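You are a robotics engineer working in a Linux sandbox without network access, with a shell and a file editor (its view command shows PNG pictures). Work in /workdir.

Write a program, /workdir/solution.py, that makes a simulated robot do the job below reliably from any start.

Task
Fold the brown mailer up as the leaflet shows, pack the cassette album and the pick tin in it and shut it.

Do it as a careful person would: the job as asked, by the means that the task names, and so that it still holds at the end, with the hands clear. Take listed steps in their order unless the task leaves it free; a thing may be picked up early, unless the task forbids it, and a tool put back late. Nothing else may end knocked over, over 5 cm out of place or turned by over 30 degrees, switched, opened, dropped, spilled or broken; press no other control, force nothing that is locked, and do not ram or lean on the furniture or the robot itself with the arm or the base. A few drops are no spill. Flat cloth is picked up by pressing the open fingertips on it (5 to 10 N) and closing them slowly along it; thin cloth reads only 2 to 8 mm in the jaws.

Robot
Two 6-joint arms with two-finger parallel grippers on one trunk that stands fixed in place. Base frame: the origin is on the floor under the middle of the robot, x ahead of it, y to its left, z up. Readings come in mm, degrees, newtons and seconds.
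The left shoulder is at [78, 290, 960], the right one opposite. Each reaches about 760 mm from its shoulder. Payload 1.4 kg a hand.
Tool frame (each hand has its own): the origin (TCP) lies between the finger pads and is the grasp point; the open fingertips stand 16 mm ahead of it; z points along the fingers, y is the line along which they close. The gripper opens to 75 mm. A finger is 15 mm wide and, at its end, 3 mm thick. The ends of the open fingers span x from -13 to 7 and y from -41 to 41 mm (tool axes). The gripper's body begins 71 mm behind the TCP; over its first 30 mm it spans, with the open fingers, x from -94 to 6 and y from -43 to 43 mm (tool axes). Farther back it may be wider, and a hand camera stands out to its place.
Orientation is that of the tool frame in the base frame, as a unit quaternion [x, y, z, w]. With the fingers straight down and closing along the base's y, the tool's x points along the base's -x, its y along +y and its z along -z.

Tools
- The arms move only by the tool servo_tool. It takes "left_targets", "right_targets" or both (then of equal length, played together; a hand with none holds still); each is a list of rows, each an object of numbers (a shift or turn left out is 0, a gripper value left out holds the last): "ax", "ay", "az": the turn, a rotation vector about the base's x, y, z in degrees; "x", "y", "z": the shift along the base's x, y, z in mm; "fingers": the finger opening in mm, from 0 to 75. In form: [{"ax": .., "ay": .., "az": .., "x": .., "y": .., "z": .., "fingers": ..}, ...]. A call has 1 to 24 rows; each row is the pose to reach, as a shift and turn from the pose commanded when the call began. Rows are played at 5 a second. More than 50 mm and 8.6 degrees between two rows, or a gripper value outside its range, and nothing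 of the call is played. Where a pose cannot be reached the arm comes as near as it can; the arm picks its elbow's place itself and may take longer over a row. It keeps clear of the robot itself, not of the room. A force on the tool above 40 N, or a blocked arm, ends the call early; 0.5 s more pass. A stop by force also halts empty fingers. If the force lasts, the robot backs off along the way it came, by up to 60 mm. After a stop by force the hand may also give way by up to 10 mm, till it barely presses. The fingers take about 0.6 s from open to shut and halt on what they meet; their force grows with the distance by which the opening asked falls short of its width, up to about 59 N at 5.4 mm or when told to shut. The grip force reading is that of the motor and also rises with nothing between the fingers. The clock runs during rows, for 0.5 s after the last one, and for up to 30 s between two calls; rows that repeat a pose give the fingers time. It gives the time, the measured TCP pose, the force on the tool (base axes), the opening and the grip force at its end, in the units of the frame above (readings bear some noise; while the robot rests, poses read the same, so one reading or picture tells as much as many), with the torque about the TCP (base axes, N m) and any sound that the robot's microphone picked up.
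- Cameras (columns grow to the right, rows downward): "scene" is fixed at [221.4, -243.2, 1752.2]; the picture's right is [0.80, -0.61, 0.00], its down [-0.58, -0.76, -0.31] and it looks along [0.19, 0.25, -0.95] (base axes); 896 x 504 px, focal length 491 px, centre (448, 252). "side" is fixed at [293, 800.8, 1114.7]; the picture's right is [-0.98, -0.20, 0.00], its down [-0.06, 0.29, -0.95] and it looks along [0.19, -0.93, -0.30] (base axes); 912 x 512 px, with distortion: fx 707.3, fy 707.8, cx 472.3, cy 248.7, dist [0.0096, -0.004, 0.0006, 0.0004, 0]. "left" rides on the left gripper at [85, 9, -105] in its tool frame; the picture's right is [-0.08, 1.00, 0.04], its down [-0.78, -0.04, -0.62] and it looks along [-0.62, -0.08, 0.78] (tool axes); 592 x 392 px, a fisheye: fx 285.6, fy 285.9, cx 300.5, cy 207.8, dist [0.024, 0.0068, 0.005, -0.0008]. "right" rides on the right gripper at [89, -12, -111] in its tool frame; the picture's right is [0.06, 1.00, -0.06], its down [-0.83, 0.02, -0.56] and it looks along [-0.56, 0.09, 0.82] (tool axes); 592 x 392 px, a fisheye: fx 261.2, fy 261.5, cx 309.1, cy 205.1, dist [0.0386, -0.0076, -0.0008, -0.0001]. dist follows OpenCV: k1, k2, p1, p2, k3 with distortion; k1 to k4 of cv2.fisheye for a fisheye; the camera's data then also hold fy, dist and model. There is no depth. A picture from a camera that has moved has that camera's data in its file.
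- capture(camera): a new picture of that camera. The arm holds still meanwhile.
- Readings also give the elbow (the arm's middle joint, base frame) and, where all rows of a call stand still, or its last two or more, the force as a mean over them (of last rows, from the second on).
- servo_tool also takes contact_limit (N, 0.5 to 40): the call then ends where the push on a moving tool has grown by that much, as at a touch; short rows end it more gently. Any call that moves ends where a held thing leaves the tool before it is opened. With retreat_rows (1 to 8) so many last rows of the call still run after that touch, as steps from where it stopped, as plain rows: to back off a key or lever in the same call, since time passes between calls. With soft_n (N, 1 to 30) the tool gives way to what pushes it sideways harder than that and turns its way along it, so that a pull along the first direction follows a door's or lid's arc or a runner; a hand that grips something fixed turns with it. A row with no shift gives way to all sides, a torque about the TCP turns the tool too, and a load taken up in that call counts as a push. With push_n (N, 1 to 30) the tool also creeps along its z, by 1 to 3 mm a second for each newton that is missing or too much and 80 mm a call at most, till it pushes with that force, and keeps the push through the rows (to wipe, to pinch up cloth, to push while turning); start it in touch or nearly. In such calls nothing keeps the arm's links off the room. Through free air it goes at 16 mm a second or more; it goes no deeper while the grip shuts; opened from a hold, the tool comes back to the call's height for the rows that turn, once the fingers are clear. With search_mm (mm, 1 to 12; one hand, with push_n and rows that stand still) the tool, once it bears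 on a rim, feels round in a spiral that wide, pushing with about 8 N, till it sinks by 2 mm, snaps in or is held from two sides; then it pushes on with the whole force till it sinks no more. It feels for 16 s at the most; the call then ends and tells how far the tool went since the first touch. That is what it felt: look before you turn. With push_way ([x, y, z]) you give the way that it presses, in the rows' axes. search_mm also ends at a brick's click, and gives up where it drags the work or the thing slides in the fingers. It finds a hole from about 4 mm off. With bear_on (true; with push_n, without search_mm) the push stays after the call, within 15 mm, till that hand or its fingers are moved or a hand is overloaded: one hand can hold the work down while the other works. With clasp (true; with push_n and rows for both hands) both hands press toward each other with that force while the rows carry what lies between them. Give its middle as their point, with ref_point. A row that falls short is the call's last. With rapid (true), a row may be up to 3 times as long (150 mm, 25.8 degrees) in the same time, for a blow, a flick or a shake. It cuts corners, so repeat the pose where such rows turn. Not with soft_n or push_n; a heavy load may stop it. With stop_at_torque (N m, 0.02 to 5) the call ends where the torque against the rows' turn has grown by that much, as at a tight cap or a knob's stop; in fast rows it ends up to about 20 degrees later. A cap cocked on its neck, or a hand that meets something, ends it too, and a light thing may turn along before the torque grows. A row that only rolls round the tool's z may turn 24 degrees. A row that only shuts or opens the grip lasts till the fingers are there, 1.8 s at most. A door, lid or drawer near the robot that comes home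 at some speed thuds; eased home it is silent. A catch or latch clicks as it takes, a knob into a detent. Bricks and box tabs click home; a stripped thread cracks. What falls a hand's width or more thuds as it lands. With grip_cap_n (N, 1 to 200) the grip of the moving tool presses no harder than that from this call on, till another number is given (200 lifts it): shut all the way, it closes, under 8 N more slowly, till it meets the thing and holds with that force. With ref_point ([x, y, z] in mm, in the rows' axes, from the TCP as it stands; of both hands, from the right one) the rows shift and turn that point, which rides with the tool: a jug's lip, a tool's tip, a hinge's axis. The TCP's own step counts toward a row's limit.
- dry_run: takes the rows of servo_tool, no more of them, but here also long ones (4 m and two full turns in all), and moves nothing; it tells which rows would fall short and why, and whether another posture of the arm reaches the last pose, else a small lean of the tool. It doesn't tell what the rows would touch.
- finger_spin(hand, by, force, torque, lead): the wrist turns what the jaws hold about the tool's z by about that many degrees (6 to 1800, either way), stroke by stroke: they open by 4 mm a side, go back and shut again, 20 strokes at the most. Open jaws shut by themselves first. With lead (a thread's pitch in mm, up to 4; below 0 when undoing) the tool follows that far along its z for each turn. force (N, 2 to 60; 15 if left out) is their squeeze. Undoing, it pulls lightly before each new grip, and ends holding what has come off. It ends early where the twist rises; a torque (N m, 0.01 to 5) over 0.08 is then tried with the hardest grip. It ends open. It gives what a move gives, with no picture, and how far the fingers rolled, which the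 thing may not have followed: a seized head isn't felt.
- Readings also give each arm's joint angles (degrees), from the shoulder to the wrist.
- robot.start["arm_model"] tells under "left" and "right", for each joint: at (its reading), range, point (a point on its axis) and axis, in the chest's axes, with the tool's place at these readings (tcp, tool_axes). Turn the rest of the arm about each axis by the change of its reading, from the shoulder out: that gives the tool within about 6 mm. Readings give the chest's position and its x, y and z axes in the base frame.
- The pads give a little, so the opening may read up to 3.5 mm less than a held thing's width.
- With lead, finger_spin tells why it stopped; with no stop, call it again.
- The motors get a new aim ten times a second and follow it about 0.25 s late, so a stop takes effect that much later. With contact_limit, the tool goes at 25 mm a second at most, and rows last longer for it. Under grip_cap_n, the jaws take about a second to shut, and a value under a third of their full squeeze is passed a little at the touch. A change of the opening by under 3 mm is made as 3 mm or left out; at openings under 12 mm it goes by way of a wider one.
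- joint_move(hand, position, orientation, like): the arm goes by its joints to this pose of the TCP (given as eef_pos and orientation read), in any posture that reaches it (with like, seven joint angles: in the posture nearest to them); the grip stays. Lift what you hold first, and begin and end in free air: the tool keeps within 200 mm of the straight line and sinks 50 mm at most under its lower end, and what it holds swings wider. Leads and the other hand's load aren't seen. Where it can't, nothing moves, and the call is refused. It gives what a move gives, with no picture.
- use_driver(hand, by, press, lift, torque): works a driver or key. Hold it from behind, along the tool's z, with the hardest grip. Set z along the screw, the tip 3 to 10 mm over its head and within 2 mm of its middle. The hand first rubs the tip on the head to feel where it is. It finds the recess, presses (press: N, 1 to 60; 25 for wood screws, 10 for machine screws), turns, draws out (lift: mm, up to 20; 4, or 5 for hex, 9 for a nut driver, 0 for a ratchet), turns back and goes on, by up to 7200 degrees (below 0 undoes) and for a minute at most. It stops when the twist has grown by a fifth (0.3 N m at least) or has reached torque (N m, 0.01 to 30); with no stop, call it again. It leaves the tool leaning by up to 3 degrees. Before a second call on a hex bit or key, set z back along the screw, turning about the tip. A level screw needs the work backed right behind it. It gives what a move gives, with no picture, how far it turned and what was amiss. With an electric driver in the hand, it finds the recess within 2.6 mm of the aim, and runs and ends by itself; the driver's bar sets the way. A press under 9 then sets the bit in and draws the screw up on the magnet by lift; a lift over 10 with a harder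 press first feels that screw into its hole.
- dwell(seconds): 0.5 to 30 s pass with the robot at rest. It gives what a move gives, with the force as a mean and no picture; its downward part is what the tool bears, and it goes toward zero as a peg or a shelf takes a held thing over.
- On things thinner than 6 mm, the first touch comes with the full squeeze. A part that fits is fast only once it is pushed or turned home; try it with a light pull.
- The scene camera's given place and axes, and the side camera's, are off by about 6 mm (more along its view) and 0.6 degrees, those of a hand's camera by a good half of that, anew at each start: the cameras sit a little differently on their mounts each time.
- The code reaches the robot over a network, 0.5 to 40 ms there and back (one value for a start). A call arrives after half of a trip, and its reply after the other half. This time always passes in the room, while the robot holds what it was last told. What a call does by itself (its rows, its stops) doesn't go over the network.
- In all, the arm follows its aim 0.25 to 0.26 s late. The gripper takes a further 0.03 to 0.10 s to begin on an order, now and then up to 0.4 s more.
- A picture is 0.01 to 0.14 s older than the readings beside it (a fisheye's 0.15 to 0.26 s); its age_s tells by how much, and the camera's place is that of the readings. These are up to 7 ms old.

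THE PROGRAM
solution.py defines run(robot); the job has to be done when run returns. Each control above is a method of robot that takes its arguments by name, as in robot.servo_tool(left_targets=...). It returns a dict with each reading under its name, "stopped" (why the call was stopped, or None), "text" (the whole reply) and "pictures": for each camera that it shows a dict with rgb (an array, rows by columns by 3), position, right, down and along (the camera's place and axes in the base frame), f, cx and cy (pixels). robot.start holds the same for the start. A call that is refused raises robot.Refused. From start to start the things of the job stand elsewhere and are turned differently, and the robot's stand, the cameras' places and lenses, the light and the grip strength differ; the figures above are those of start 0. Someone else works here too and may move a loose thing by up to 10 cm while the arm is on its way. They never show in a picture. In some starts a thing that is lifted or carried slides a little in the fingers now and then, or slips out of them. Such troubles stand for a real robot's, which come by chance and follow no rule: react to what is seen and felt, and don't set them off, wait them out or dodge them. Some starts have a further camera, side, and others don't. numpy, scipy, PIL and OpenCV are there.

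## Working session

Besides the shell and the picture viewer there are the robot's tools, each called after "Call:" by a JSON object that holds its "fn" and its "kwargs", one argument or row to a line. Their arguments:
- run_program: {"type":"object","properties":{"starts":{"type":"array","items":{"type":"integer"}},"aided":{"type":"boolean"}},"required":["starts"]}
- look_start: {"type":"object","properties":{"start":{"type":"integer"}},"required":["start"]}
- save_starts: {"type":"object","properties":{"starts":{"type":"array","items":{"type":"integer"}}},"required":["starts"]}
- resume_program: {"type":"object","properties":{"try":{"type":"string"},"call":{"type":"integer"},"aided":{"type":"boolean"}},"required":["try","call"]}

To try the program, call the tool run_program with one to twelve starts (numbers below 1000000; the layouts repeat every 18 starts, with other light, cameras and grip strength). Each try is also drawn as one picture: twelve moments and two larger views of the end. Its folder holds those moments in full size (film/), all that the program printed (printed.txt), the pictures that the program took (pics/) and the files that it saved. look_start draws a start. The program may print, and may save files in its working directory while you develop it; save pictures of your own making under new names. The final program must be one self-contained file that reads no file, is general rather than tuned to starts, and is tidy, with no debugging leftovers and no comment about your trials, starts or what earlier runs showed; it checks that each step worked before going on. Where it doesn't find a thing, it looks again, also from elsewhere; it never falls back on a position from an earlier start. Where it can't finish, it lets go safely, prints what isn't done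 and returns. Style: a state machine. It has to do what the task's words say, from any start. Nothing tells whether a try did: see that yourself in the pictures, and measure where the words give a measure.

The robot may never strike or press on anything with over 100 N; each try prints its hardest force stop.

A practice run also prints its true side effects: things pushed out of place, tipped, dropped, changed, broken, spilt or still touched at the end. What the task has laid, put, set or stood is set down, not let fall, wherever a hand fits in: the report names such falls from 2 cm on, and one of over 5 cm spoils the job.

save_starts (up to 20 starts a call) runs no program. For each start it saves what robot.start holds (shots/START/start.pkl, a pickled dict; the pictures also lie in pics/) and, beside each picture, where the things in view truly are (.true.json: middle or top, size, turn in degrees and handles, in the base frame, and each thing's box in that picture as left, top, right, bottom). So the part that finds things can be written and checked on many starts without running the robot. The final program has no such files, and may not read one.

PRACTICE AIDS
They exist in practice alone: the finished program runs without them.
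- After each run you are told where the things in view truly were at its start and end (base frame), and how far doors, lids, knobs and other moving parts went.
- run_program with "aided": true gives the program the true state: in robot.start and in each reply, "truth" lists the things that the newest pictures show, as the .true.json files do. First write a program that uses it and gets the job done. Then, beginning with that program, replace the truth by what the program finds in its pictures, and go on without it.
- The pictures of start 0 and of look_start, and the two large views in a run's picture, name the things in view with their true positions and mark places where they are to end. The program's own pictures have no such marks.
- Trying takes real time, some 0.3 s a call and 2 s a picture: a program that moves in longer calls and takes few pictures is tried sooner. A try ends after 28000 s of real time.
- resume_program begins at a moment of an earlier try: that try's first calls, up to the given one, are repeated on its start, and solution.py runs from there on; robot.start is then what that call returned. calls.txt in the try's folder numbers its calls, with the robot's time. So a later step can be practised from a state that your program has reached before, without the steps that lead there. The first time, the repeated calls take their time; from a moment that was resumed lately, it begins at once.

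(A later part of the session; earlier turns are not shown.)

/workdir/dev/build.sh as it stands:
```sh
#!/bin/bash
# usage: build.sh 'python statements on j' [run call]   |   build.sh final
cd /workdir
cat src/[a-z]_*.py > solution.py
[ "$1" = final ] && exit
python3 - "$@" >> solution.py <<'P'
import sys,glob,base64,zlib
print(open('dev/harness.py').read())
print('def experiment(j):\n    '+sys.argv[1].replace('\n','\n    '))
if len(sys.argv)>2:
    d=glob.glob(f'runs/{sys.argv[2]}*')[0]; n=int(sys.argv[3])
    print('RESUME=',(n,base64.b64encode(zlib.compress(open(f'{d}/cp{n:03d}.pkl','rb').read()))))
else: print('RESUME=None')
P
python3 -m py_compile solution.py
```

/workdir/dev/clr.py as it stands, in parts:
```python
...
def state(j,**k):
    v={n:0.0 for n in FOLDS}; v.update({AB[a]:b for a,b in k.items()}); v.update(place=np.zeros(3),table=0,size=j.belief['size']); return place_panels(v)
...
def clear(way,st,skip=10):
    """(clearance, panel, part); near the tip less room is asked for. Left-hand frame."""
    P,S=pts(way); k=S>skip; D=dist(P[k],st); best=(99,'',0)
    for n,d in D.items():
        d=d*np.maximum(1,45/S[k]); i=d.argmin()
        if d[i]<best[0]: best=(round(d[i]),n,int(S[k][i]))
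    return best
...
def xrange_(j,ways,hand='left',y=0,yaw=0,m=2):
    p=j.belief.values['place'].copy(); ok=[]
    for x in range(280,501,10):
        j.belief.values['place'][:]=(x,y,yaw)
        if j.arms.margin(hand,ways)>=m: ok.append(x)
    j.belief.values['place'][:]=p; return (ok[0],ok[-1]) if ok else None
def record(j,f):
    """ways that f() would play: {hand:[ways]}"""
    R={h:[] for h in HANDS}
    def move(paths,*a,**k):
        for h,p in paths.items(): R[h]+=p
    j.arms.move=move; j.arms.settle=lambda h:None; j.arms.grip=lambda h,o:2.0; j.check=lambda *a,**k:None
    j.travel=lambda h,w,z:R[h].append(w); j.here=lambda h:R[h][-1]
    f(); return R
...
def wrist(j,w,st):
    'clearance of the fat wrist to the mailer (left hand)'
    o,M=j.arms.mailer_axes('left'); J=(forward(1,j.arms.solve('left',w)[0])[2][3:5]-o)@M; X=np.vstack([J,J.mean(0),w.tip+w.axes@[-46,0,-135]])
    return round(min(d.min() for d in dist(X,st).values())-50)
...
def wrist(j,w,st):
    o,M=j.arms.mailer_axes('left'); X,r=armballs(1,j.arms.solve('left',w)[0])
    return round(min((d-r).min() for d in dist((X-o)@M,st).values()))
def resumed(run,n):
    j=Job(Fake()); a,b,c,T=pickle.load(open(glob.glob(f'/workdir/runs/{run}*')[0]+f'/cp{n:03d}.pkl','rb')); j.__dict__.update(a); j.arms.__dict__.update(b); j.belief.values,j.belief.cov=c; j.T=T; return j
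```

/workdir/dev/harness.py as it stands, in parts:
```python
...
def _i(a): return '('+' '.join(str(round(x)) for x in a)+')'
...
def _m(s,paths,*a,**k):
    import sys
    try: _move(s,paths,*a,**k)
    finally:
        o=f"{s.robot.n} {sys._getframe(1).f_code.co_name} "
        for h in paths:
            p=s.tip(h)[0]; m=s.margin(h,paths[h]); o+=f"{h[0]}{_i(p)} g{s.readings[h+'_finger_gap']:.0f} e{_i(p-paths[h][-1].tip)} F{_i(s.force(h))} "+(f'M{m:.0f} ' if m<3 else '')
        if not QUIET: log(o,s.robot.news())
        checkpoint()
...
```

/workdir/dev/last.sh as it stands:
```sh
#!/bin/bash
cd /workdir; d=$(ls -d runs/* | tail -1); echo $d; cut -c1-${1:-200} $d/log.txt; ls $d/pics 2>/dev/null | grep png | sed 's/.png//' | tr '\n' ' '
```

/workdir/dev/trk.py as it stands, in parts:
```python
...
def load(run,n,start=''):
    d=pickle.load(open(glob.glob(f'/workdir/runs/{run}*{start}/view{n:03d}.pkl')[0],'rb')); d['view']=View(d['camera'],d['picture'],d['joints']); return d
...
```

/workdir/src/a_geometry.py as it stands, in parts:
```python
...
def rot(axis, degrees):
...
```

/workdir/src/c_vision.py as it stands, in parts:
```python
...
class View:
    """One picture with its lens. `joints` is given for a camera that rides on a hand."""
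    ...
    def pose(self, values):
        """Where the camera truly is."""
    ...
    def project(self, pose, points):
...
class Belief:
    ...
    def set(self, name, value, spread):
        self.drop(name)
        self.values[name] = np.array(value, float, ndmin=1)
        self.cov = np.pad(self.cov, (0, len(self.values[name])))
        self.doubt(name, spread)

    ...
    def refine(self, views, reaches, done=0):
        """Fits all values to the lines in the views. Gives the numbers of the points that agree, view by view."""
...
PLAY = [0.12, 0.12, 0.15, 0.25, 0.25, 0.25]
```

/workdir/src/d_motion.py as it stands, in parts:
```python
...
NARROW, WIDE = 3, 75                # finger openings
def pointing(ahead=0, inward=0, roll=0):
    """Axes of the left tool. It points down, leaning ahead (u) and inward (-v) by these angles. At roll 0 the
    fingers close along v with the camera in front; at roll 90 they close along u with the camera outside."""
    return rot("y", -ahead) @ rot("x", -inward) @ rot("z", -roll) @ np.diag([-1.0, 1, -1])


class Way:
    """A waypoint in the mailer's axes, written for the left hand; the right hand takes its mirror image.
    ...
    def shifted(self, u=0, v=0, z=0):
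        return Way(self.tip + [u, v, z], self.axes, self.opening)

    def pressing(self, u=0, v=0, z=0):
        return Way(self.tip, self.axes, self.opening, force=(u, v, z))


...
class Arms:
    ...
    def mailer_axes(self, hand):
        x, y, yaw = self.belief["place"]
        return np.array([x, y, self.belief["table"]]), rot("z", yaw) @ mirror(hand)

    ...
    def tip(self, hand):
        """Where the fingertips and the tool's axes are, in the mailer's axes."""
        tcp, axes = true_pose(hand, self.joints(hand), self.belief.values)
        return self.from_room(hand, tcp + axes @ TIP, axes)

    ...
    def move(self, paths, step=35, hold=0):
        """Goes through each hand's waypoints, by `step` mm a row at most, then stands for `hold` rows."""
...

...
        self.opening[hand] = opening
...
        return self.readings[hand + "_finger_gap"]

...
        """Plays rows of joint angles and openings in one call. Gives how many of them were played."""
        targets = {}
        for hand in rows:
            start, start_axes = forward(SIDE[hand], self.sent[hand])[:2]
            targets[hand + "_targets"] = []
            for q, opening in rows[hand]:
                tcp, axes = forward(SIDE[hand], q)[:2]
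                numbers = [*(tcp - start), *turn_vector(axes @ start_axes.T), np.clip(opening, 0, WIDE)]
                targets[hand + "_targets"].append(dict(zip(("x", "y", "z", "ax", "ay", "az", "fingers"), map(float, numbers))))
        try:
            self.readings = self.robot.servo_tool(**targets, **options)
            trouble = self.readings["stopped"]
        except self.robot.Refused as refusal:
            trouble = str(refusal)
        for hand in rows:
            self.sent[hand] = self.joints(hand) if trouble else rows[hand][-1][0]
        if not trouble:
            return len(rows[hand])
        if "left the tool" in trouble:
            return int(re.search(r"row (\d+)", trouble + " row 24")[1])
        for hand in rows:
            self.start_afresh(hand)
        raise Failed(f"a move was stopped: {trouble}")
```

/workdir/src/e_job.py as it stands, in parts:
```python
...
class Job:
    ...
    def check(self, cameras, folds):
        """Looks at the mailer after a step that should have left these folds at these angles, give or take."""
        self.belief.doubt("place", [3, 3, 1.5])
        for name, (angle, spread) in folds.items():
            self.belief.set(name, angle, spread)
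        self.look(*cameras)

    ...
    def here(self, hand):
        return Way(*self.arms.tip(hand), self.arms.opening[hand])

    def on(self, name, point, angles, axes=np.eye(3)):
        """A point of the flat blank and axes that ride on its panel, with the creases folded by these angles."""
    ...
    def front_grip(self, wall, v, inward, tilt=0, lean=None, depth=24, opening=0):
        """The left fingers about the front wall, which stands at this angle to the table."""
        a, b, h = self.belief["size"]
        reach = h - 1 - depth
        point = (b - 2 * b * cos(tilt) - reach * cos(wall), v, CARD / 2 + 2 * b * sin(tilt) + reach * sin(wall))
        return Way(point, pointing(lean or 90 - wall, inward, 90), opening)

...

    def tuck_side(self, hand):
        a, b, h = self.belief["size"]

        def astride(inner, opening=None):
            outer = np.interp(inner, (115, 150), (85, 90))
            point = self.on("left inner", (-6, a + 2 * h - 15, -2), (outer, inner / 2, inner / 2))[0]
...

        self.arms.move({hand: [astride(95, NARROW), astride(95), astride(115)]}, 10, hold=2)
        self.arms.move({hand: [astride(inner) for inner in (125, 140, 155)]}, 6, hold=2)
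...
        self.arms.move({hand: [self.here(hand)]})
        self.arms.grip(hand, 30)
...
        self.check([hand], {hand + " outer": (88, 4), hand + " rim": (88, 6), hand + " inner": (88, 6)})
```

```bash
cd /workdir && dev/last.sh
```

```text
runs/061_start0
131 AID (0.0 -0.5 -0.2) 0 bm=[397,-42,739]-87/0 ca=[509,304,771]-88/0 pt=[470,-324,746]140/0 lfe=79 low=1 lwt=22 F=82 lbe=80 B=68 rfe=80 row=47 L=-1 rwt=18 riw=1 rbe=77 rlw=32
135 AID (-0.2 -0.3 -0.3) [118] low=0 F=86 rfe=82 row=45
140 AID (-0.3 0.3 0.0) [64] bm=[400,-41,739]-86/0 F=83 rfe=90 row=90 rwt=50 riw=39 rbe=98
145 AID (0.1 -0.4 -0.0) [54] bm=[401,-42,740]-85/1 lfe=78 F=84 lbe=70 rwt=51 riw=38 rbe=90
146 tuck_side r(-5 86 58) e(3 -5 1) F(0 -1 3)  rwt=62 riw=42 rlw=12
147 tuck_side r(-4 83 40) e(3 -4 2) F(0 -1 2)  bm=[401,-42,739]-85/0 rfe=89 row=87 rwt=82 riw=46 rbe=89 rlw=22
148 tuck_side r(-3 86 31) e(3 -2 2) F(-1 0 4)  rfe=90 row=90 rwt=89 riw=57 rbe=90
149 tuck_side r(-2 91 26) e(4 -4 3) F(-4 2 14)  bm=[402,-42,739]-85/0 rwt=80 riw=87
151 tuck_side r(-1 93 27) e(1 3 1) F(2 -2 3)  bm=[402,-42,739]-84/0 lbe=69 rwt=69 riw=111
153 tuck_side r(-35 88 99) e(0 -1 1) F(1 0 -1)  bm=[401,-43,740]-85/0 lfe=79 low=1 lbe=70 rfe=89 row=87 rwt=58 riw=63 rbe=89
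154 AID (0.6 1.3 -0.3) [72] 
155 snap ('scene',) 
END bm=[401,-43,740]-85/0 ca=[509,304,771]-88/0 pt=[470,-324,746]140/0 lfe=79 low=1 lwt=22 F=84 lbe=70 B=68 rfe=89 row=87 L=-1 rwt=58 riw=63 rbe=89 rlw=22
171_right 175_right 181_left 186_right 196_right 197_scene 
```

```bash
cd /workdir
python3 - <<'P'
from dev.ed import *
f='/workdir/src/d_motion.py'
sub('grip','''
    def grip(self, hand, opening, force=200):
        self.opening[hand] = opening
        self.play({hand: [(self.sent[hand], opening)] * 3}, grip_cap_n=force)
        return self.readings[hand + "_finger_gap"]
''',f)
rep('def play(self, rows):','def play(self, rows, **options):',f)
rep('servo_tool(**targets)','servo_tool(**targets, **options)',f)
sub('tuck_side','''
    def tuck_side(self, hand):
        a, b, h = self.belief["size"]

        def astride(inner, opening=None):
            outer = np.interp(inner, (115, 150), (85, 90))
            point = self.on("left inner", (-6, a + 2 * h - 15, -2), (outer, inner / 2, inner / 2))[0]
            axes = pointing(32, np.interp(inner, (110, 150), (-5, -10)))
            corner = np.array([point[0], a + np.interp(inner, (120, 150), (20, 3)), h])
            return Way(point, axes, opening or (corner - point) @ axes[:, 1], -1)

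        self.arms.move({hand: [astride(95, NARROW), astride(95), astride(115)]}, 10, hold=2)
        self.arms.move({hand: [astride(inner) for inner in (125, 140, 155)]}, 6, hold=2)
        self.arms.move({hand: [astride(inner) for inner in (168,)]}, 6, hold=2)
        self.arms.grip(hand, 0, 10)
        self.arms.move({hand: [Way(astride(178).tip, astride(178).axes, 0)]}, hold=2)
        self.arms.move({hand: [self.here(hand).shifted(z=-8)]}, 2, hold=2)
        self.arms.grip(hand, 0, 25)
        self.arms.move({hand: [self.here(hand).pressing(z=-15)]}, 2, hold=2)
        self.arms.move({hand: [self.here(hand)]})
        self.arms.grip(hand, 30)
        self.arms.move({hand: [self.here(hand).shifted(-35, -12, 70)]}, 20, hold=5)
        self.check([hand], {hand + " outer": (88, 4), hand + " rim": (88, 6), hand + " inner": (88, 6)})
''')
rep('''o+=f"{h[0]}{_i(p)} e''','''o+=f"{h[0]}{_i(p)} g{s.readings[h+'_finger_gap']:.0f} e''','/workdir/dev/harness.py')
P
dev/build.sh 'j.check([]); j.tuck_side("right"); snap("scene")' 061 145
```

```text
(no output)
```

Call:
{"fn": "resume_program", "kwargs": {
  "try": "061_start0",
  "call": 145,
  "aided": true
}}

```text
start 0: the program ran to its end; ended at 362 s after 13 calls; force stops 0; side effects: order left back ear is still touched; order left front ear is still touched; picture: runs/062_start0/film.png
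truly, at the start (base frame, mm): brown mailer middle [386.0, 23.0, 739.0], turned -93.0 degrees; cassette album middle [509.0, 304.0, 771.0], turned -88.0 degrees; brown mailer inside top [390.0, 23.0, 740.0], turned -93.0 degrees; pick tin middle [470.0, -324.0, 746.0], turned 140.0 degrees; brown mailer left front ear middle [308.0, 147.0, 739.0], turned to -0.0 degrees (shut 90.0, open 0.0); brown mailer left outer wall middle [393.0, 151.0, 739.0], turned to -0.0 degrees (shut 90.0, open 0.0); brown mailer left wall top middle [394.0, 183.0, 739.0], turned to 0.0 degrees (shut 90.0, open 0.0); brown mailer front wall middle [301.0, 27.0, 739.0], turned to 0.0 degrees (shut 90.0, open 0.0); brown mailer left inner wall middle [396.0, 215.0, 739.0], turned to 0.0 degrees (shut 90.0, open 0.0); brown mailer left back ear middle [477.0, 139.0, 739.0], turned to 0.0 degrees (shut 90.0, open 0.0); brown mailer back wall middle [472.0, 19.0, 739.0], turned to -0.0 degrees (shut 90.0, open 0.0); brown mailer right front ear middle [296.0, -93.0, 739.0], turned to -0.0 degrees (shut 90.0, open 0.0); brown mailer right outer wall middle [380.0, -104.0, 739.0], turned to -0.0 degrees (shut 90.0, open 0.0); brown mailer left lid wing middle [562.0, 123.0, 739.0], turned to 0.0 degrees (shut 90.0, open 0.0); brown mailer lid middle [556.0, 15.0, 739.0], turned to -0.0 degrees (shut 90.0, open 0.0); brown mailer right wall top middle [378.0, -137.0, 739.0], turned to 0.0 degrees (shut 90.0, open 0.0)
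truly, at the end (base frame, mm): brown mailer middle [401.0, -43.0, 739.0], turned -85.0 degrees; cassette album middle [509.0, 304.0, 771.0], turned -88.0 degrees; brown mailer inside top [405.0, -42.0, 741.0], turned -85.0 degrees; pick tin middle [470.0, -324.0, 746.0], turned 140.0 degrees; brown mailer left back ear middle [425.0, 63.0, 767.0], turned to 70.0 degrees (shut 90.0, open 0.0); brown mailer left outer wall middle [390.0, 84.0, 739.0], turned to 0.3 degrees (shut 90.0, open 0.0); brown mailer left front ear middle [357.0, 54.0, 769.0], turned to 78.1 degrees (shut 90.0, open 0.0); brown mailer left wall top middle [387.0, 117.0, 741.0], turned to 22.0 degrees (shut 90.0, open 0.0); brown mailer right wall top middle [410.0, -140.0, 799.0], turned to 58.4 degrees (shut 90.0, open 0.0); brown mailer right inner wall middle [407.0, -112.0, 788.0], turned to 62.3 degrees (shut 90.0, open 0.0); brown mailer left inner wall middle [384.0, 146.0, 753.0], turned to 0.1 degrees (shut 90.0, open 0.0); brown mailer right front ear middle [375.0, -141.0, 769.0], turned to 89.1 degrees (shut 90.0, open 0.0); brown mailer left lid wing middle [449.0, 70.0, 854.0], turned to 0.1 degrees (shut 90.0, open 0.0); brown mailer right outer wall middle [410.0, -142.0, 768.0], turned to 87.7 degrees (shut 90.0, open 0.0); brown mailer right lid wing middle [460.0, -145.0, 854.0], turned to 22.2 degrees (shut 90.0, open 0.0); brown mailer front wall middle [342.0, -48.0, 768.0], turned to 84.0 degrees (shut 90.0, open 0.0)
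truly, parts that move: brown mailer left front ear turns from 90 (shut) to 0 (open) degrees: -0 at the start, -0 to 79.1 on the way, 78.1 at the end; brown mailer left outer wall turns from 90 (shut) to 0 (open) degrees: -0 at the start, -0 to 0.6 on the way, 0.3 at the end; brown mailer left wall top turns from 90 (shut) to 0 (open) degrees: 0 at the start, 0 to 22 on the way, 22 at the end; brown mailer front wall turns from 90 (shut) to 0 (open) degrees: 0 at the start, 0 to 92.4 on the way, 84 at the end; brown mailer left inner wall turns from 90 (shut) to 0 (open) degrees: 0 at the start, 0 to 0.1 on the way, 0.1 at the end; brown mailer left back ear turns from 90 (shut) to 0 (open) degrees: 0 at the start, 0 to 79.7 on the way, 70 at the end; brown mailer back wall turns from 90 (shut) to 0 (open) degrees: -0 at the start, -0 to 67.9 on the way, 67.9 at the end; brown mailer right front ear turns from 90 (shut) to 0 (open) degrees: -0 at the start, -0 to 95.9 on the way, 89.1 at the end
```

```bash
cd /workdir && dev/last.sh
```

```text
runs/062_start0
145 AID (0.1 -0.4 -0.0) 0 bm=[401,-42,740]-85/1 ca=[509,304,771]-88/0 pt=[470,-324,746]140/0 lfe=78 lwt=22 F=84 lbe=70 B=68 rfe=90 row=90 L=-1 rwt=51 riw=38 rbe=90 rlw=32
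146 tuck_side r(-5 84 58) g56 e(3 -6 1) F(-1 -1 3)  rwt=62 riw=42 rlw=12
147 tuck_side r(-3 86 36) g32 e(5 -3 4) F(-1 2 4)  bm=[401,-42,739]-85/0 rfe=91 rwt=88 riw=58 rlw=22
148 tuck_side r(-1 92 31) g24 e(6 -1 4) F(-2 0 9)  rfe=92 riw=74
150 tuck_side r(-1 93 30) g23 e(6 -3 6) F(-5 -1 18)  rfe=90 rwt=85 riw=79
151 tuck_side r(1 93 29) g23 e(2 0 6) F(-9 1 22)  bm=[402,-42,739]-85/0
153 tuck_side r(-1 94 28) g14 e(-2 1 0) F(-4 3 17)  bm=[402,-42,739]-84/0 rfe=91 rwt=69 riw=109 rbe=91
154 tuck_side r(1 95 31) g12 e(2 1 2) F(-1 2 0)  rfe=90 riw=111 rbe=90
156 tuck_side r(-35 79 102) g30 e(0 -2 2) F(0 0 -1)  bm=[401,-43,739]-85/0 rfe=89 row=88 rwt=58 riw=62 rbe=89
157 AID (0.2 -0.3 -0.0) [64] 
158 snap ('scene',) 
END bm=[401,-43,739]-85/0 ca=[509,304,771]-88/0 pt=[470,-324,746]140/0 lfe=78 lwt=22 F=84 lbe=70 B=68 rfe=89 row=88 L=-1 rwt=58 riw=62 rbe=89 rlw=22
188_right 201_right 202_scene 
```

```bash
cd /workdir && ls runs/017*/view*; cat > dev/rect.py <<'P'
from dev.clr import *
def rect(run,n,cp,ur,vr,z=3,s=8):
    j=resumed(run,cp); d=pickle.load(open(glob.glob(f'runs/{run}*')[0]+f'/view{n:03d}.pkl','rb')); v=View(d['camera'],d['picture'],d['joints']); B=j.belief
    B.set(v.name,np.zeros(6),PLAY); B.refine([v],(4,2,2))
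    U,V=np.meshgrid(np.arange(*ur,1/s),np.arange(*vr,1/s)); o,M=j.arms.mailer_axes('left')
    P=o+np.stack([U,V,0*U+z],-1)@M.T; px=v.project(v.pose(B.values),P).astype(np.float32)
    im=cv2.remap(d['picture']['rgb'][...,::-1].copy(),px[...,0],px[...,1],cv2.INTER_CUBIC); a,b,h=B['size']
    for t in (a,a-6.6,a+h,a+h+6.6,a+2*h+2.5):
        for sg in(1,-1):
            y=int((sg*t-vr[0])*s); cv2.line(im,(0,y),(30,y),(0,0,255),1)
    print(B['size'])
    return im
P
python3 - <<'P'
from dev.rect import *
ns=sorted(int(f[-7:-4]) for f in glob.glob('runs/017*/view*.pkl')); print(ns)
cv2.imwrite('v/a.png',np.hstack([rect('017',ns[3],17,(-62,10),(80,130),s=9),rect('017',ns[3],17,(-62,10),(185,235),s=9)]))
P
```

```text
runs/017_start0/view002.pkl
runs/017_start0/view004.pkl
runs/017_start0/view005.pkl
runs/017_start0/view007.pkl
runs/017_start0/view008.pkl
runs/017_start0/view010.pkl
runs/017_start0/view011.pkl
runs/017_start0/view013.pkl
runs/017_start0/view014.pkl
runs/017_start0/view016.pkl
runs/017_start0/view017.pkl
runs/017_start0/view027.pkl
runs/017_start0/view028.pkl
[2, 4, 5, 7, 8, 10, 11, 13, 14, 16, 17, 27, 28]
[98.2 56.7 59.4]
[98.2 56.7 59.4]
```

View /workdir/v/a.png

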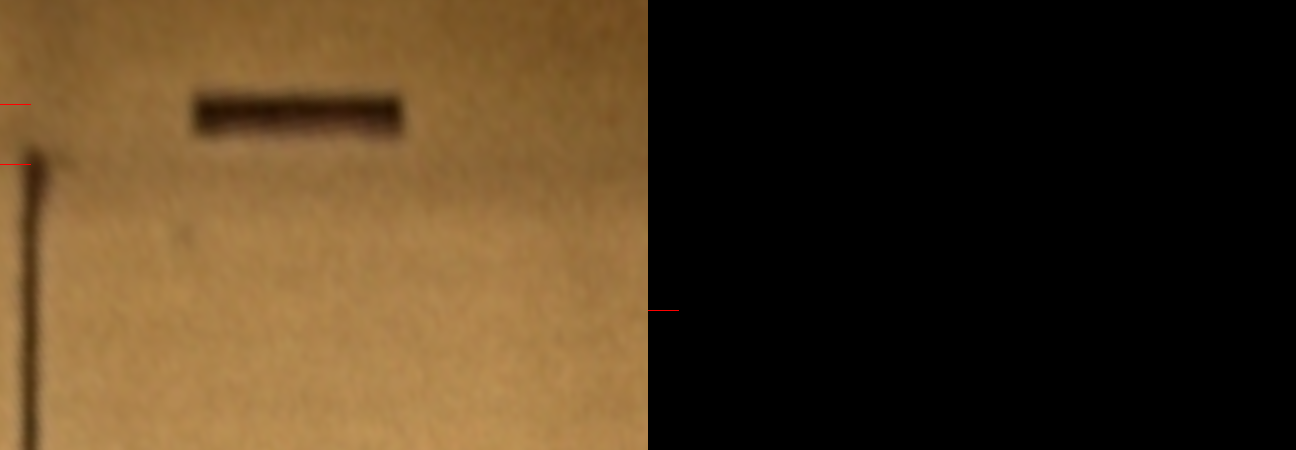

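```bash
cd /workdir
python3 - <<'P'
from dev.ed import *
rep('''        self.arms.move({hand: [astride(inner) for inner in (168,)]}, 6, hold=2)
        self.arms.grip(hand, 0, 10)
        self.arms.move({hand: [Way(astride(178).tip, astride(178).axes, 0)]}, hold=2)
        self.arms.move({hand: [self.here(hand).shifted(z=-8)]}, 2, hold=2)
        self.arms.grip(hand, 0, 25)
        self.arms.move({hand: [self.here(hand).pressing(z=-15)]}, 2, hold=2)
        self.arms.move({hand: [self.here(hand)]})
        self.arms.grip(hand, 30)
''','''        self.arms.grip(hand, self.arms.opening[hand], 10)
        shut = Way([*astride(180).tip[:2], self.here(hand).tip[2]], astride(180).axes, 8)
        self.arms.move({hand: [shut]}, 2, hold=5)
        self.arms.move({hand: [shut.shifted(z=3)]}, 2, hold=3)
        for z in (-3, -6, -10):
            self.arms.move({hand: [shut.shifted(z=z)]}, 2, hold=2)
        self.arms.grip(hand, 30)
''')
P
dev/build.sh 'j.check([]); j.tuck_side("right"); snap("scene")' 061 145
```

```text
(no output)
```

Call:
{"fn": "resume_program", "kwargs": {
  "try": "061_start0",
  "call": 145,
  "aided": true
}}

```text
start 0: the program ran to its end; ended at 364 s after 12 calls; force stops 0; side effects: order left back ear is still touched; order left front ear is still touched; picture: runs/063_start0/film.png
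truly, at the start (base frame, mm): brown mailer middle [386.0, 23.0, 739.0], turned -93.0 degrees; cassette album middle [509.0, 304.0, 771.0], turned -88.0 degrees; brown mailer inside top [390.0, 23.0, 740.0], turned -93.0 degrees; pick tin middle [470.0, -324.0, 746.0], turned 140.0 degrees; brown mailer left front ear middle [308.0, 147.0, 739.0], turned to -0.0 degrees (shut 90.0, open 0.0); brown mailer left outer wall middle [393.0, 151.0, 739.0], turned to -0.0 degrees (shut 90.0, open 0.0); brown mailer left wall top middle [394.0, 183.0, 739.0], turned to 0.0 degrees (shut 90.0, open 0.0); brown mailer front wall middle [301.0, 27.0, 739.0], turned to 0.0 degrees (shut 90.0, open 0.0); brown mailer left inner wall middle [396.0, 215.0, 739.0], turned to 0.0 degrees (shut 90.0, open 0.0); brown mailer left back ear middle [477.0, 139.0, 739.0], turned to 0.0 degrees (shut 90.0, open 0.0); brown mailer back wall middle [472.0, 19.0, 739.0], turned to -0.0 degrees (shut 90.0, open 0.0); brown mailer right front ear middle [296.0, -93.0, 739.0], turned to -0.0 degrees (shut 90.0, open 0.0); brown mailer right outer wall middle [380.0, -104.0, 739.0], turned to -0.0 degrees (shut 90.0, open 0.0); brown mailer left lid wing middle [562.0, 123.0, 739.0], turned to 0.0 degrees (shut 90.0, open 0.0); brown mailer lid middle [556.0, 15.0, 739.0], turned to -0.0 degrees (shut 90.0, open 0.0); brown mailer right wall top middle [378.0, -137.0, 739.0], turned to 0.0 degrees (shut 90.0, open 0.0)
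truly, at the end (base frame, mm): brown mailer middle [400.0, -44.0, 739.0], turned -85.0 degrees; cassette album middle [509.0, 304.0, 771.0], turned -88.0 degrees; brown mailer inside top [404.0, -43.0, 741.0], turned -85.0 degrees; pick tin middle [470.0, -324.0, 746.0], turned 140.0 degrees; brown mailer left back ear middle [425.0, 62.0, 767.0], turned to 69.9 degrees (shut 90.0, open 0.0); brown mailer left outer wall middle [390.0, 84.0, 739.0], turned to 0.7 degrees (shut 90.0, open 0.0); brown mailer left front ear middle [357.0, 53.0, 769.0], turned to 78.0 degrees (shut 90.0, open 0.0); brown mailer left wall top middle [387.0, 116.0, 741.0], turned to 22.0 degrees (shut 90.0, open 0.0); brown mailer right wall top middle [408.0, -142.0, 799.0], turned to 60.3 degrees (shut 90.0, open 0.0); brown mailer right inner wall middle [406.0, -112.0, 792.0], turned to 52.0 degrees (shut 90.0, open 0.0); brown mailer left inner wall middle [385.0, 145.0, 753.0], turned to 0.1 degrees (shut 90.0, open 0.0); brown mailer left lid wing middle [449.0, 69.0, 853.0], turned to 0.1 degrees (shut 90.0, open 0.0); brown mailer right front ear middle [374.0, -142.0, 769.0], turned to 88.9 degrees (shut 90.0, open 0.0); brown mailer right lid wing middle [459.0, -146.0, 854.0], turned to 21.9 degrees (shut 90.0, open 0.0); brown mailer right outer wall middle [409.0, -143.0, 768.0], turned to 86.6 degrees (shut 90.0, open 0.0); brown mailer front wall middle [341.0, -49.0, 768.0], turned to 84.0 degrees (shut 90.0, open 0.0)
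truly, parts that move: brown mailer left front ear turns from 90 (shut) to 0 (open) degrees: -0 at the start, -0 to 78.5 on the way, 78 at the end; brown mailer left outer wall turns from 90 (shut) to 0 (open) degrees: -0 at the start, -0 to 0.7 on the way, 0.7 at the end; brown mailer left wall top turns from 90 (shut) to 0 (open) degrees: 0 at the start, 0 to 22 on the way, 22 at the end; brown mailer front wall turns from 90 (shut) to 0 (open) degrees: 0 at the start, 0 to 84.1 on the way, 84 at the end; brown mailer left inner wall turns from 90 (shut) to 0 (open) degrees: 0 at the start, 0 to 0.1 on the way, 0.1 at the end; brown mailer left back ear turns from 90 (shut) to 0 (open) degrees: 0 at the start, 0 to 70.2 on the way, 69.9 at the end; brown mailer back wall turns from 90 (shut) to 0 (open) degrees: -0 at the start, -0 to -0 on the way, -0 at the end; brown mailer right front ear turns from 90 (shut) to 0 (open) degrees: -0 at the start, -0 to 91.1 on the way, 88.9 at the end
```

```bash
cd /workdir && dev/last.sh
```

```text
runs/063_start0
145 AID (0.1 -0.4 -0.0) 0 bm=[401,-42,740]-85/1 ca=[509,304,771]-88/0 pt=[470,-324,746]140/0 lfe=78 lwt=22 F=84 lbe=70 B=68 rfe=90 row=90 L=-1 rwt=51 riw=38 rbe=90 rlw=10
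146 tuck_side r(-5 83 58) g56 e(3 -7 1) F(0 -1 3)  rwt=61 riw=42 rlw=12
147 tuck_side r(-2 86 36) g32 e(5 -3 4) F(-1 1 4)  bm=[401,-42,739]-85/0 rfe=91 rwt=89 riw=58 rlw=22
149 tuck_side r(-3 93 37) g20 e(4 -4 1) F(0 1 0)  bm=[401,-43,740]-85/0 rfe=90 rwt=83 riw=82
150 tuck_side r(-5 93 39) g19 e(2 -4 0) F(1 0 -3)  bm=[400,-43,741]-85/1 low=1 rwt=82
151 tuck_side r(-5 94 35) g20 e(2 -3 3) F(-2 1 9)  bm=[401,-43,739]-85/0
152 tuck_side r(-4 95 34) g20 e(2 -2 5) F(-6 1 18)  
153 tuck_side r(-3 95 32) g20 e(3 -2 7) F(-7 0 23)  riw=83
155 tuck_side r(-35 78 107) g30 e(3 -3 2) F(1 0 0)  bm=[400,-44,739]-85/0 rfe=89 row=87 rwt=60 riw=52 rbe=89
156 AID (-0.1 -0.9 -0.2) [80] 
157 snap ('scene',) 
END bm=[400,-44,739]-85/0 ca=[509,304,771]-88/0 pt=[470,-324,746]140/0 lfe=78 low=1 lwt=22 F=84 lbe=70 B=68 rfe=89 row=87 L=-1 rwt=60 riw=52 rbe=89 rlw=22
189_right 201_right 202_scene 
```

```bash
cd /workdir && python3 - <<'P'
from dev.ed import *
rep('''        self.arms.grip(hand, self.arms.opening[hand], 10)
        shut = Way([*astride(180).tip[:2], self.here(hand).tip[2]], astride(180).axes, 8)
        self.arms.move({hand: [shut]}, 2, hold=5)
        self.arms.move({hand: [shut.shifted(z=3)]}, 2, hold=3)
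        for z in (-3, -6, -10):
''','''        shut = Way([*astride(180).tip[:2], 16], astride(180).axes, 8)
        self.arms.grip(hand, self.arms.opening[hand], 25)
        self.arms.move({hand: [shut]}, 2, hold=5)
        self.arms.grip(hand, 8, 8)
        for z in (0, -3, -6, -9):
''')
rep('''(-6, a + 2 * h - 15, -2), (outer, inner / 2''','''(-6, a + 2 * h - np.interp(inner, (130, 155), (15, 1)), -2), (outer, inner / 2''')
P
dev/build.sh 'j.check([]); j.tuck_side("right"); snap("scene")' 061 145
```

```text
(no output)
```

Call:
{"fn": "resume_program", "kwargs": {
  "try": "061_start0",
  "call": 145,
  "aided": true
}}

```text
start 0: the program ran to its end; ended at 365 s after 13 calls; force stops 0; side effects: order left back ear is still touched; order left front ear is still touched; picture: runs/064_start0/film.png
truly, at the start (base frame, mm): brown mailer middle [386.0, 23.0, 739.0], turned -93.0 degrees; cassette album middle [509.0, 304.0, 771.0], turned -88.0 degrees; brown mailer inside top [390.0, 23.0, 740.0], turned -93.0 degrees; pick tin middle [470.0, -324.0, 746.0], turned 140.0 degrees; brown mailer left front ear middle [308.0, 147.0, 739.0], turned to -0.0 degrees (shut 90.0, open 0.0); brown mailer left outer wall middle [393.0, 151.0, 739.0], turned to -0.0 degrees (shut 90.0, open 0.0); brown mailer left wall top middle [394.0, 183.0, 739.0], turned to 0.0 degrees (shut 90.0, open 0.0); brown mailer front wall middle [301.0, 27.0, 739.0], turned to 0.0 degrees (shut 90.0, open 0.0); brown mailer left inner wall middle [396.0, 215.0, 739.0], turned to 0.0 degrees (shut 90.0, open 0.0); brown mailer left back ear middle [477.0, 139.0, 739.0], turned to 0.0 degrees (shut 90.0, open 0.0); brown mailer back wall middle [472.0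, 19.0, 739.0], turned to -0.0 degrees (shut 90.0, open 0.0); brown mailer right front ear middle [296.0, -93.0, 739.0], turned to -0.0 degrees (shut 90.0, open 0.0); brown mailer right outer wall middle [380.0, -104.0, 739.0], turned to -0.0 degrees (shut 90.0, open 0.0); brown mailer left lid wing middle [562.0, 123.0, 739.0], turned to 0.0 degrees (shut 90.0, open 0.0); brown mailer lid middle [556.0, 15.0, 739.0], turned to -0.0 degrees (shut 90.0, open 0.0); brown mailer right wall top middle [378.0, -137.0, 739.0], turned to 0.0 degrees (shut 90.0, open 0.0)
truly, at the end (base frame, mm): brown mailer middle [402.0, -42.0, 739.0], turned -84.0 degrees; cassette album middle [509.0, 304.0, 771.0], turned -88.0 degrees; pick tin middle [470.0, -324.0, 746.0], turned 140.0 degrees; brown mailer left back ear middle [425.0, 64.0, 767.0], turned to 69.5 degrees (shut 90.0, open 0.0); brown mailer left outer wall middle [390.0, 85.0, 739.0], turned to 0.3 degrees (shut 90.0, open 0.0); brown mailer left front ear middle [357.0, 54.0, 769.0], turned to 77.7 degrees (shut 90.0, open 0.0); brown mailer left wall top middle [387.0, 117.0, 741.0], turned to 22.0 degrees (shut 90.0, open 0.0); brown mailer right wall top middle [411.0, -137.0, 798.0], turned to 78.9 degrees (shut 90.0, open 0.0); brown mailer right front ear middle [377.0, -140.0, 769.0], turned to 89.5 degrees (shut 90.0, open 0.0); brown mailer right inner wall middle [411.0, -133.0, 770.0], turned to 100.3 degrees (shut 90.0, open 0.0); brown mailer left inner wall middle [384.0, 147.0, 753.0], turned to 0.1 degrees (shut 90.0, open 0.0); brown mailer right outer wall middle [412.0, -140.0, 768.0], turned to 89.6 degrees (shut 90.0, open 0.0); brown mailer left lid wing middle [449.0, 72.0, 853.0], turned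 to 0.1 degrees (shut 90.0, open 0.0); brown mailer right lid wing middle [462.0, -144.0, 853.0], turned to 21.9 degrees (shut 90.0, open 0.0); brown mailer right back ear middle [443.0, -134.0, 767.0], turned to 89.5 degrees (shut 90.0, open 0.0); brown mailer front wall middle [343.0, -48.0, 768.0], turned to 84.1 degrees (shut 90.0, open 0.0)
truly, parts that move: brown mailer left front ear turns from 90 (shut) to 0 (open) degrees: -0 at the start, -0 to 78.4 on the way, 77.7 at the end; brown mailer left outer wall turns from 90 (shut) to 0 (open) degrees: -0 at the start, -0 to 0.3 on the way, 0.3 at the end; brown mailer left wall top turns from 90 (shut) to 0 (open) degrees: 0 at the start, 0 to 22 on the way, 22 at the end; brown mailer front wall turns from 90 (shut) to 0 (open) degrees: 0 at the start, 0 to 84.1 on the way, 84.1 at the end; brown mailer left inner wall turns from 90 (shut) to 0 (open) degrees: 0 at the start, 0 to 0.1 on the way, 0.1 at the end; brown mailer left back ear turns from 90 (shut) to 0 (open) degrees: 0 at the start, 0 to 70.2 on the way, 69.5 at the end; brown mailer back wall turns from 90 (shut) to 0 (open) degrees: -0 at the start, -0 to -0 on the way, -0 at the end; brown mailer right front ear turns from 90 (shut) to 0 (open) degrees: -0 at the start, -0 to 90.6 on the way, 89.5 at the end
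```

```bash
cd /workdir && dev/last.sh
```

```text
runs/064_start0
145 AID (0.1 -0.4 -0.0) 0 bm=[401,-42,740]-85/1 ca=[509,304,771]-88/0 pt=[470,-324,746]140/0 lfe=78 lwt=22 F=84 lbe=70 B=68 rfe=90 row=90 L=-1 rwt=51 riw=38 rbe=90 rlw=10
146 tuck_side r(-5 83 58) g56 e(3 -7 1) F(0 -1 3)  rwt=61 riw=42 rlw=12
147 tuck_side r(-3 83 23) g40 e(5 -3 3) F(-1 1 3)  bm=[401,-42,739]-85/0 rfe=91 rwt=88 riw=60 rlw=22
149 tuck_side r(-2 97 21) g14 e(5 -1 5) F(-3 2 11)  bm=[402,-42,739]-84/0 rfe=90 rwt=69 riw=111
151 tuck_side r(-2 96 21) g14 e(5 -1 5) F(-2 2 8)  rwt=70 riw=110
   !! 152 {'heard': 'click, click'}
152 tuck_side r(-1 97 18) g14 e(5 -1 5) F(-4 2 16)  rwt=79 riw=101
153 tuck_side r(-1 97 16) g14 e(6 -1 6) F(-4 2 18)  rwt=80
154 tuck_side r(0 98 13) g15 e(7 0 6) F(-3 2 15)  
156 tuck_side r(-32 84 86) g30 e(2 -3 2) F(0 0 -1)  rwt=79 riw=100
157 AID (0.6 -0.5 -0.3) [68] 
158 snap ('scene',) 
END bm=[402,-42,739]-84/0 ca=[509,304,771]-88/0 pt=[470,-324,746]140/0 lfe=78 lwt=22 F=84 lbe=70 B=68 rfe=90 row=90 L=-1 rwt=79 riw=100 rbe=90 rlw=22
189_right 202_right 203_scene 
```

```bash
cd /workdir
python3 - <<'P'
from dev.ed import *
sub('let_go','''
    def let_go(self, hand, opening=32, back=55):
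        """Opens the fingers and draws them back along their length."""
        self.arms.move({hand: [self.here(hand)]})
        self.arms.grip(hand, opening)
        way = self.here(hand)
        self.arms.move({hand: [way.shifted(*(-back * way.axes[:, 2]))]}, 20, hold=5)
''')
P
dev/build.sh 'j.check([]); QUIET.append(1); j.let_go("left",32,70); j.check(["left"]); j.travel("left",Way((0,200,90),pointing(10,30,0)),90); j.hold_base("right"); QUIET.pop(); j.raise_side("left"); j.roll_side("left"); need("low",70); need("lwt",35); j.tuck_side("left"); j.unpin("right",90); j.check(["right","scene"])' 064 158
```

```text
(no output)
```

Call:
{"fn": "resume_program", "kwargs": {
  "try": "064_start0",
  "call": 158,
  "aided": true
}}

```text
start 0: the program ran to its end; ended at 409 s after 17 calls; force stops 1, the hardest at 45 N; side effects: order is still touched; order left side is still touched; order left roll is still touched; order left inner is still touched; order flap is still touched; picture: runs/065_start0/film.png
truly, at the start (base frame, mm): brown mailer middle [386.0, 23.0, 739.0], turned -93.0 degrees; cassette album middle [509.0, 304.0, 771.0], turned -88.0 degrees; brown mailer inside top [390.0, 23.0, 740.0], turned -93.0 degrees; pick tin middle [470.0, -324.0, 746.0], turned 140.0 degrees; brown mailer left front ear middle [308.0, 147.0, 739.0], turned to -0.0 degrees (shut 90.0, open 0.0); brown mailer left outer wall middle [393.0, 151.0, 739.0], turned to -0.0 degrees (shut 90.0, open 0.0); brown mailer left wall top middle [394.0, 183.0, 739.0], turned to 0.0 degrees (shut 90.0, open 0.0); brown mailer front wall middle [301.0, 27.0, 739.0], turned to 0.0 degrees (shut 90.0, open 0.0); brown mailer left inner wall middle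 [396.0, 215.0, 739.0], turned to 0.0 degrees (shut 90.0, open 0.0); brown mailer left back ear middle [477.0, 139.0, 739.0], turned to 0.0 degrees (shut 90.0, open 0.0); brown mailer back wall middle [472.0, 19.0, 739.0], turned to -0.0 degrees (shut 90.0, open 0.0); brown mailer right front ear middle [296.0, -93.0, 739.0], turned to -0.0 degrees (shut 90.0, open 0.0); brown mailer right outer wall middle [380.0, -104.0, 739.0], turned to -0.0 degrees (shut 90.0, open 0.0); brown mailer left lid wing middle [562.0, 123.0, 739.0], turned to 0.0 degrees (shut 90.0, open 0.0); brown mailer lid middle [556.0, 15.0, 739.0], turned to -0.0 degrees (shut 90.0, open 0.0); brown mailer right wall top middle [378.0, -137.0, 739.0], turned to 0.0 degrees (shut 90.0, open 0.0)
truly, at the end (base frame, mm): brown mailer middle [396.0, -44.0, 739.0], turned -81.0 degrees; cassette album middle [509.0, 304.0, 771.0], turned -88.0 degrees; brown mailer inside top [400.0, -44.0, 740.0], turned -81.0 degrees; pick tin middle [470.0, -324.0, 746.0], turned 140.0 degrees; brown mailer left inner wall middle [385.0, 29.0, 790.0], turned to 51.1 degrees (shut 90.0, open 0.0); brown mailer left wall top middle [381.0, 58.0, 798.0], turned to 68.3 degrees (shut 90.0, open 0.0); brown mailer left front ear middle [350.0, 45.0, 768.0], turned to 88.6 degrees (shut 90.0, open 0.0); brown mailer left outer wall middle [381.0, 57.0, 768.0], turned to 81.7 degrees (shut 90.0, open 0.0); brown mailer right back ear middle [445.0, -133.0, 769.0], turned to 89.5 degrees (shut 90.0, open 0.0); brown mailer right inner wall middle [410.0, -135.0, 770.0], turned to 100.3 degrees (shut 90.0, open 0.0); brown mailer right outer wall middle [411.0, -142.0, 768.0], turned to 89.6 degrees (shut 90.0, open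 0.0); brown mailer back wall middle [455.0, -35.0, 768.0], turned to 83.7 degrees (shut 90.0, open 0.0); brown mailer left back ear middle [416.0, 56.0, 769.0], turned to 88.0 degrees (shut 90.0, open 0.0); brown mailer right wall top middle [411.0, -138.0, 798.0], turned to 78.8 degrees (shut 90.0, open 0.0); brown mailer right front ear middle [378.0, -143.0, 768.0], turned to 89.5 degrees (shut 90.0, open 0.0); brown mailer front wall middle [339.0, -53.0, 768.0], turned to 87.8 degrees (shut 90.0, open 0.0)
truly, parts that move: brown mailer left front ear turns from 90 (shut) to 0 (open) degrees: -0 at the start, -0 to 90 on the way, 88.6 at the end; brown mailer left outer wall turns from 90 (shut) to 0 (open) degrees: -0 at the start, -0 to 90.4 on the way, 81.7 at the end; brown mailer left wall top turns from 90 (shut) to 0 (open) degrees: 0 at the start, 0 to 84.6 on the way, 68.3 at the end; brown mailer front wall turns from 90 (shut) to 0 (open) degrees: 0 at the start, 0 to 87.9 on the way, 87.8 at the end; brown mailer left inner wall turns from 90 (shut) to 0 (open) degrees: 0 at the start, -1.5 to 51.1 on the way, 51.1 at the end; brown mailer left back ear turns from 90 (shut) to 0 (open) degrees: 0 at the start, 0 to 92.2 on the way, 88 at the end; brown mailer back wall turns from 90 (shut) to 0 (open) degrees: -0 at the start, -0 to 89.8 on the way, 83.7 at the end; brown mailer right front ear turns from 90 (shut) to 0 (open) degrees: -0 at the start, -0 to 90.6 on the way, 89.5 at the end
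```

```bash
cd /workdir && dev/last.sh
```

```text
runs/065_start0
158 AID (0.6 -0.5 -0.3) 0 bm=[402,-42,739]-84/0 ca=[509,304,771]-88/0 pt=[470,-324,746]140/0 lfe=78 lwt=22 F=84 lbe=70 B=68 rfe=90 row=90 L=-1 rwt=79 riw=100 rbe=90 rlw=22
162 AID (0.4 -0.1 0.2) [51] bm=[401,-43,739]-84/0 F=88
166 travel l(-10 210 19) g36 e(-4 0 -1) F(0 0 0)  bm=[397,-45,739]-81/0 low=1 B=83 L=-24
167 raise_side l(-1 184 38) g2 e(5 -1 3) F(3 -3 0)  bm=[396,-45,739]-81/0 low=10 lwt=32 liw=4
168 raise_side l(1 84 97) g2 e(7 -3 -1) F(4 6 -5)  lfe=90 low=90 lwt=20 F=87 liw=-2 lbe=90
169 raise_side l(-3 168 124) g36 e(3 0 3) F(0 0 -1)  bm=[396,-44,739]-81/0 low=45 lwt=19 F=88 liw=1
170 AID (-0.1 0.2 -0.1) [48] 
171 travel l(-6 179 73) g3 e(0 0 0) F(0 0 0)  lfe=84 low=44 lbe=80
172 roll_side l(-5 53 69) g3 e(1 -5 2) F(-1 1 2)  lfe=90 low=90 lwt=72 liw=11 lbe=90
173 tuck_side l(-4 82 61) g56 e(4 -7 4) F(-1 0 4)  lfe=89 low=82 lwt=85 liw=18 lbe=92
   !! 174 {'stopped': 'stopped in row 9 (left hand): the force on the tool passed its limit at 45 N (the readings are from after the stop); the commanded pose is now the measured one', 'stopped in row
174 tuck_side l(-3 89 56) g41 e(5 3 36) F(-5 -2 13)  lwt=68 liw=51 lbe=88 B=84
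File "solution.py", line 652, in move | File "solution.py", line 687, in play | <run_path>.Failed: a move was stopped: stopped in row 9 (left hand): the force on the tool passed its limit at 45 N (the
175 snap ('scene',) 
END bm=[396,-44,739]-81/0 ca=[509,304,771]-88/0 pt=[470,-324,746]140/0 lfe=89 low=82 lwt=68 F=88 liw=51 lbe=88 B=84 rfe=90 row=90 L=-24 rwt=79 riw=100 rbe=90 rlw=22
204_scene 208_left 217_left 223_scene 
```

```bash
cd /workdir
python3 - <<'P'
from dev.clr import *
j=job((400,0,0),(98,56.5,58.5)); st=state(j,B=90,F=88,low=90,lwt=90,liw=90,lfe=90,lbe=90,llw=25)
for roll in (90,45,0):
  for ahead in (4,15,25,32):
    for inw in (10,30):
      for u in (15,):
        w=Way((u,44,3),pointing(ahead,inw,roll),16)
        print(roll,ahead,inw,u,clear(w,st),wrist(j,w,st),xrange_(j,[w]),gap(j,w,Way((-6,86,98),rot('x',20)@pointing(20),0)),gap(j,w,Way((-6,60,65),pointing(32,5))),gap(j,w,Way((-6,84,20),pointing(32,-10),40)))
P
```

```text
90 4 10 15 (1, 'lid', 100) -34 (280, 500) -26 -7 1
90 4 30 15 (0, 'lid', 100) -31 (280, 500) 19 36 22
90 15 10 15 (14, 'front', 100) -5 (280, 500) -31 -31 1
90 15 30 15 (0, 'left rim', 100) -8 (280, 500) 17 36 22
90 25 10 15 (1, 'front', 100) 31 (280, 500) -41 -29 -13
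90 25 30 15 (0, 'front', 100) 28 (280, 500) 23 38 22
90 32 10 15 (0, 'front', 100) 24 (280, 500) -25 -23 -30
90 32 30 15 (0, 'base', 13) 24 (280, 500) 28 38 22
45 4 10 15 (0, 'back', 43) -27 (280, 500) -8 23 2
45 4 30 15 (0, 'back', 52) -24 (280, 500) 36 53 27
45 15 10 15 (0, 'lid', 61) -38 (280, 500) -23 5 3
45 15 30 15 (0, 'lid', 61) -33 (280, 500) 31 43 25
45 25 10 15 (0, 'lid', 78) -3 (280, 500) -27 -13 3
45 25 30 15 (0, 'lid', 100) -6 (280, 500) 32 37 23
45 32 10 15 (3, 'front', 100) 23 (290, 500) -30 -12 1
45 32 30 15 (0, 'left outer', 70) 19 (280, 500) 32 35 22
0 4 10 15 (0, 'lid', 70) -29 (280, 500) 28 59 42
0 4 30 15 (0, 'back', 43) -28 (280, 500) 87 94 74
0 15 10 15 (0, 'lid', 61) -26 (300, 500) 6 40 41
0 15 30 15 (0, 'lid', 61) -19 (290, 500) 71 91 73
0 25 10 15 (0, 'lid', 70) -21 (310, 500) -7 26 41
0 25 30 15 (0, 'lid', 70) -11 (310, 500) 64 89 73
0 32 10 15 (0, 'lid', 78) 6 (320, 500) -1 23 41
0 32 30 15 (0, 'lid', 100) 5 (310, 500) 67 89 73
```

```bash
cd /workdir && python3 - <<'P'
from dev.clr import *
def J():
    j=job((400,0,0),(98,56.5,58.5))
    for n,x in (('front',90),('back',70),('right rim',20)): j.belief.set(n,x,0)
    return j
W={}
for n in ('fold_front_ear','fold_back_ear','raise_side','roll_side'):
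    j=J()
    if n=='roll_side': j.belief.set('right outer',47,0)
    W[n]=record(j,lambda:getattr(j,n)('right'))['right']
j=J(); W['tuck']=[Way((-6,84,20),pointing(32,-10),40)]
st=state(j,B=90,F=90,low=90,lwt=90,liw=90,lfe=90,lbe=90,llw=25); del st[0]['front']
for v in (30,44,60):
    for inw in (25,32,38):
        w=j.front_grip(90,v,inw,0,1e-6,28)
        print(v,inw,clear(w,st),wrist(j,w,st),xrange_(j,[w]),xrange_(j,[w],y=50),xrange_(j,[w],y=-50),{n:min(gap(j,w,x) for x in ws) for n,ws in W.items()})
P
```

```text
30 25 (38, 'left inner', 52) 20 (300, 500) (300, 500) (300, 500) {'fold_front_ear': 27, 'fold_back_ear': 4, 'raise_side': -19, 'roll_side': 4, 'tuck': 6}
30 32 (31, 'left inner', 52) 19 (300, 500) (300, 500) (300, 500) {'fold_front_ear': 40, 'fold_back_ear': 12, 'raise_side': 6, 'roll_side': 14, 'tuck': 17}
30 38 (25, 'left inner', 61) 18 (300, 500) (300, 500) (300, 500) {'fold_front_ear': 47, 'fold_back_ear': 23, 'raise_side': 16, 'roll_side': 26, 'tuck': 30}
44 25 (26, 'left inner', 52) 19 (300, 500) (300, 500) (300, 500) {'fold_front_ear': 37, 'fold_back_ear': 13, 'raise_side': -4, 'roll_side': 14, 'tuck': 14}
44 32 (19, 'left inner', 52) 17 (300, 500) (300, 500) (300, 500) {'fold_front_ear': 52, 'fold_back_ear': 23, 'raise_side': 19, 'roll_side': 27, 'tuck': 30}
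44 38 (14, 'left inner', 52) 17 (300, 500) (300, 500) (300, 500) {'fold_front_ear': 60, 'fold_back_ear': 34, 'raise_side': 30, 'roll_side': 40, 'tuck': 42}
60 25 (12, 'left inner', 43) 17 (300, 500) (300, 500) (300, 500) {'fold_front_ear': 50, 'fold_back_ear': 20, 'raise_side': 14, 'roll_side': 29, 'tuck': 29}
60 32 (6, 'left rim', 43) 16 (300, 500) (300, 500) (300, 500) {'fold_front_ear': 65, 'fold_back_ear': 35, 'raise_side': 34, 'roll_side': 43, 'tuck': 44}
60 38 (2, 'left rim', 43) 18 (300, 500) (300, 500) (300, 500) {'fold_front_ear': 75, 'fold_back_ear': 47, 'raise_side': 45, 'roll_side': 56, 'tuck': 56}
```

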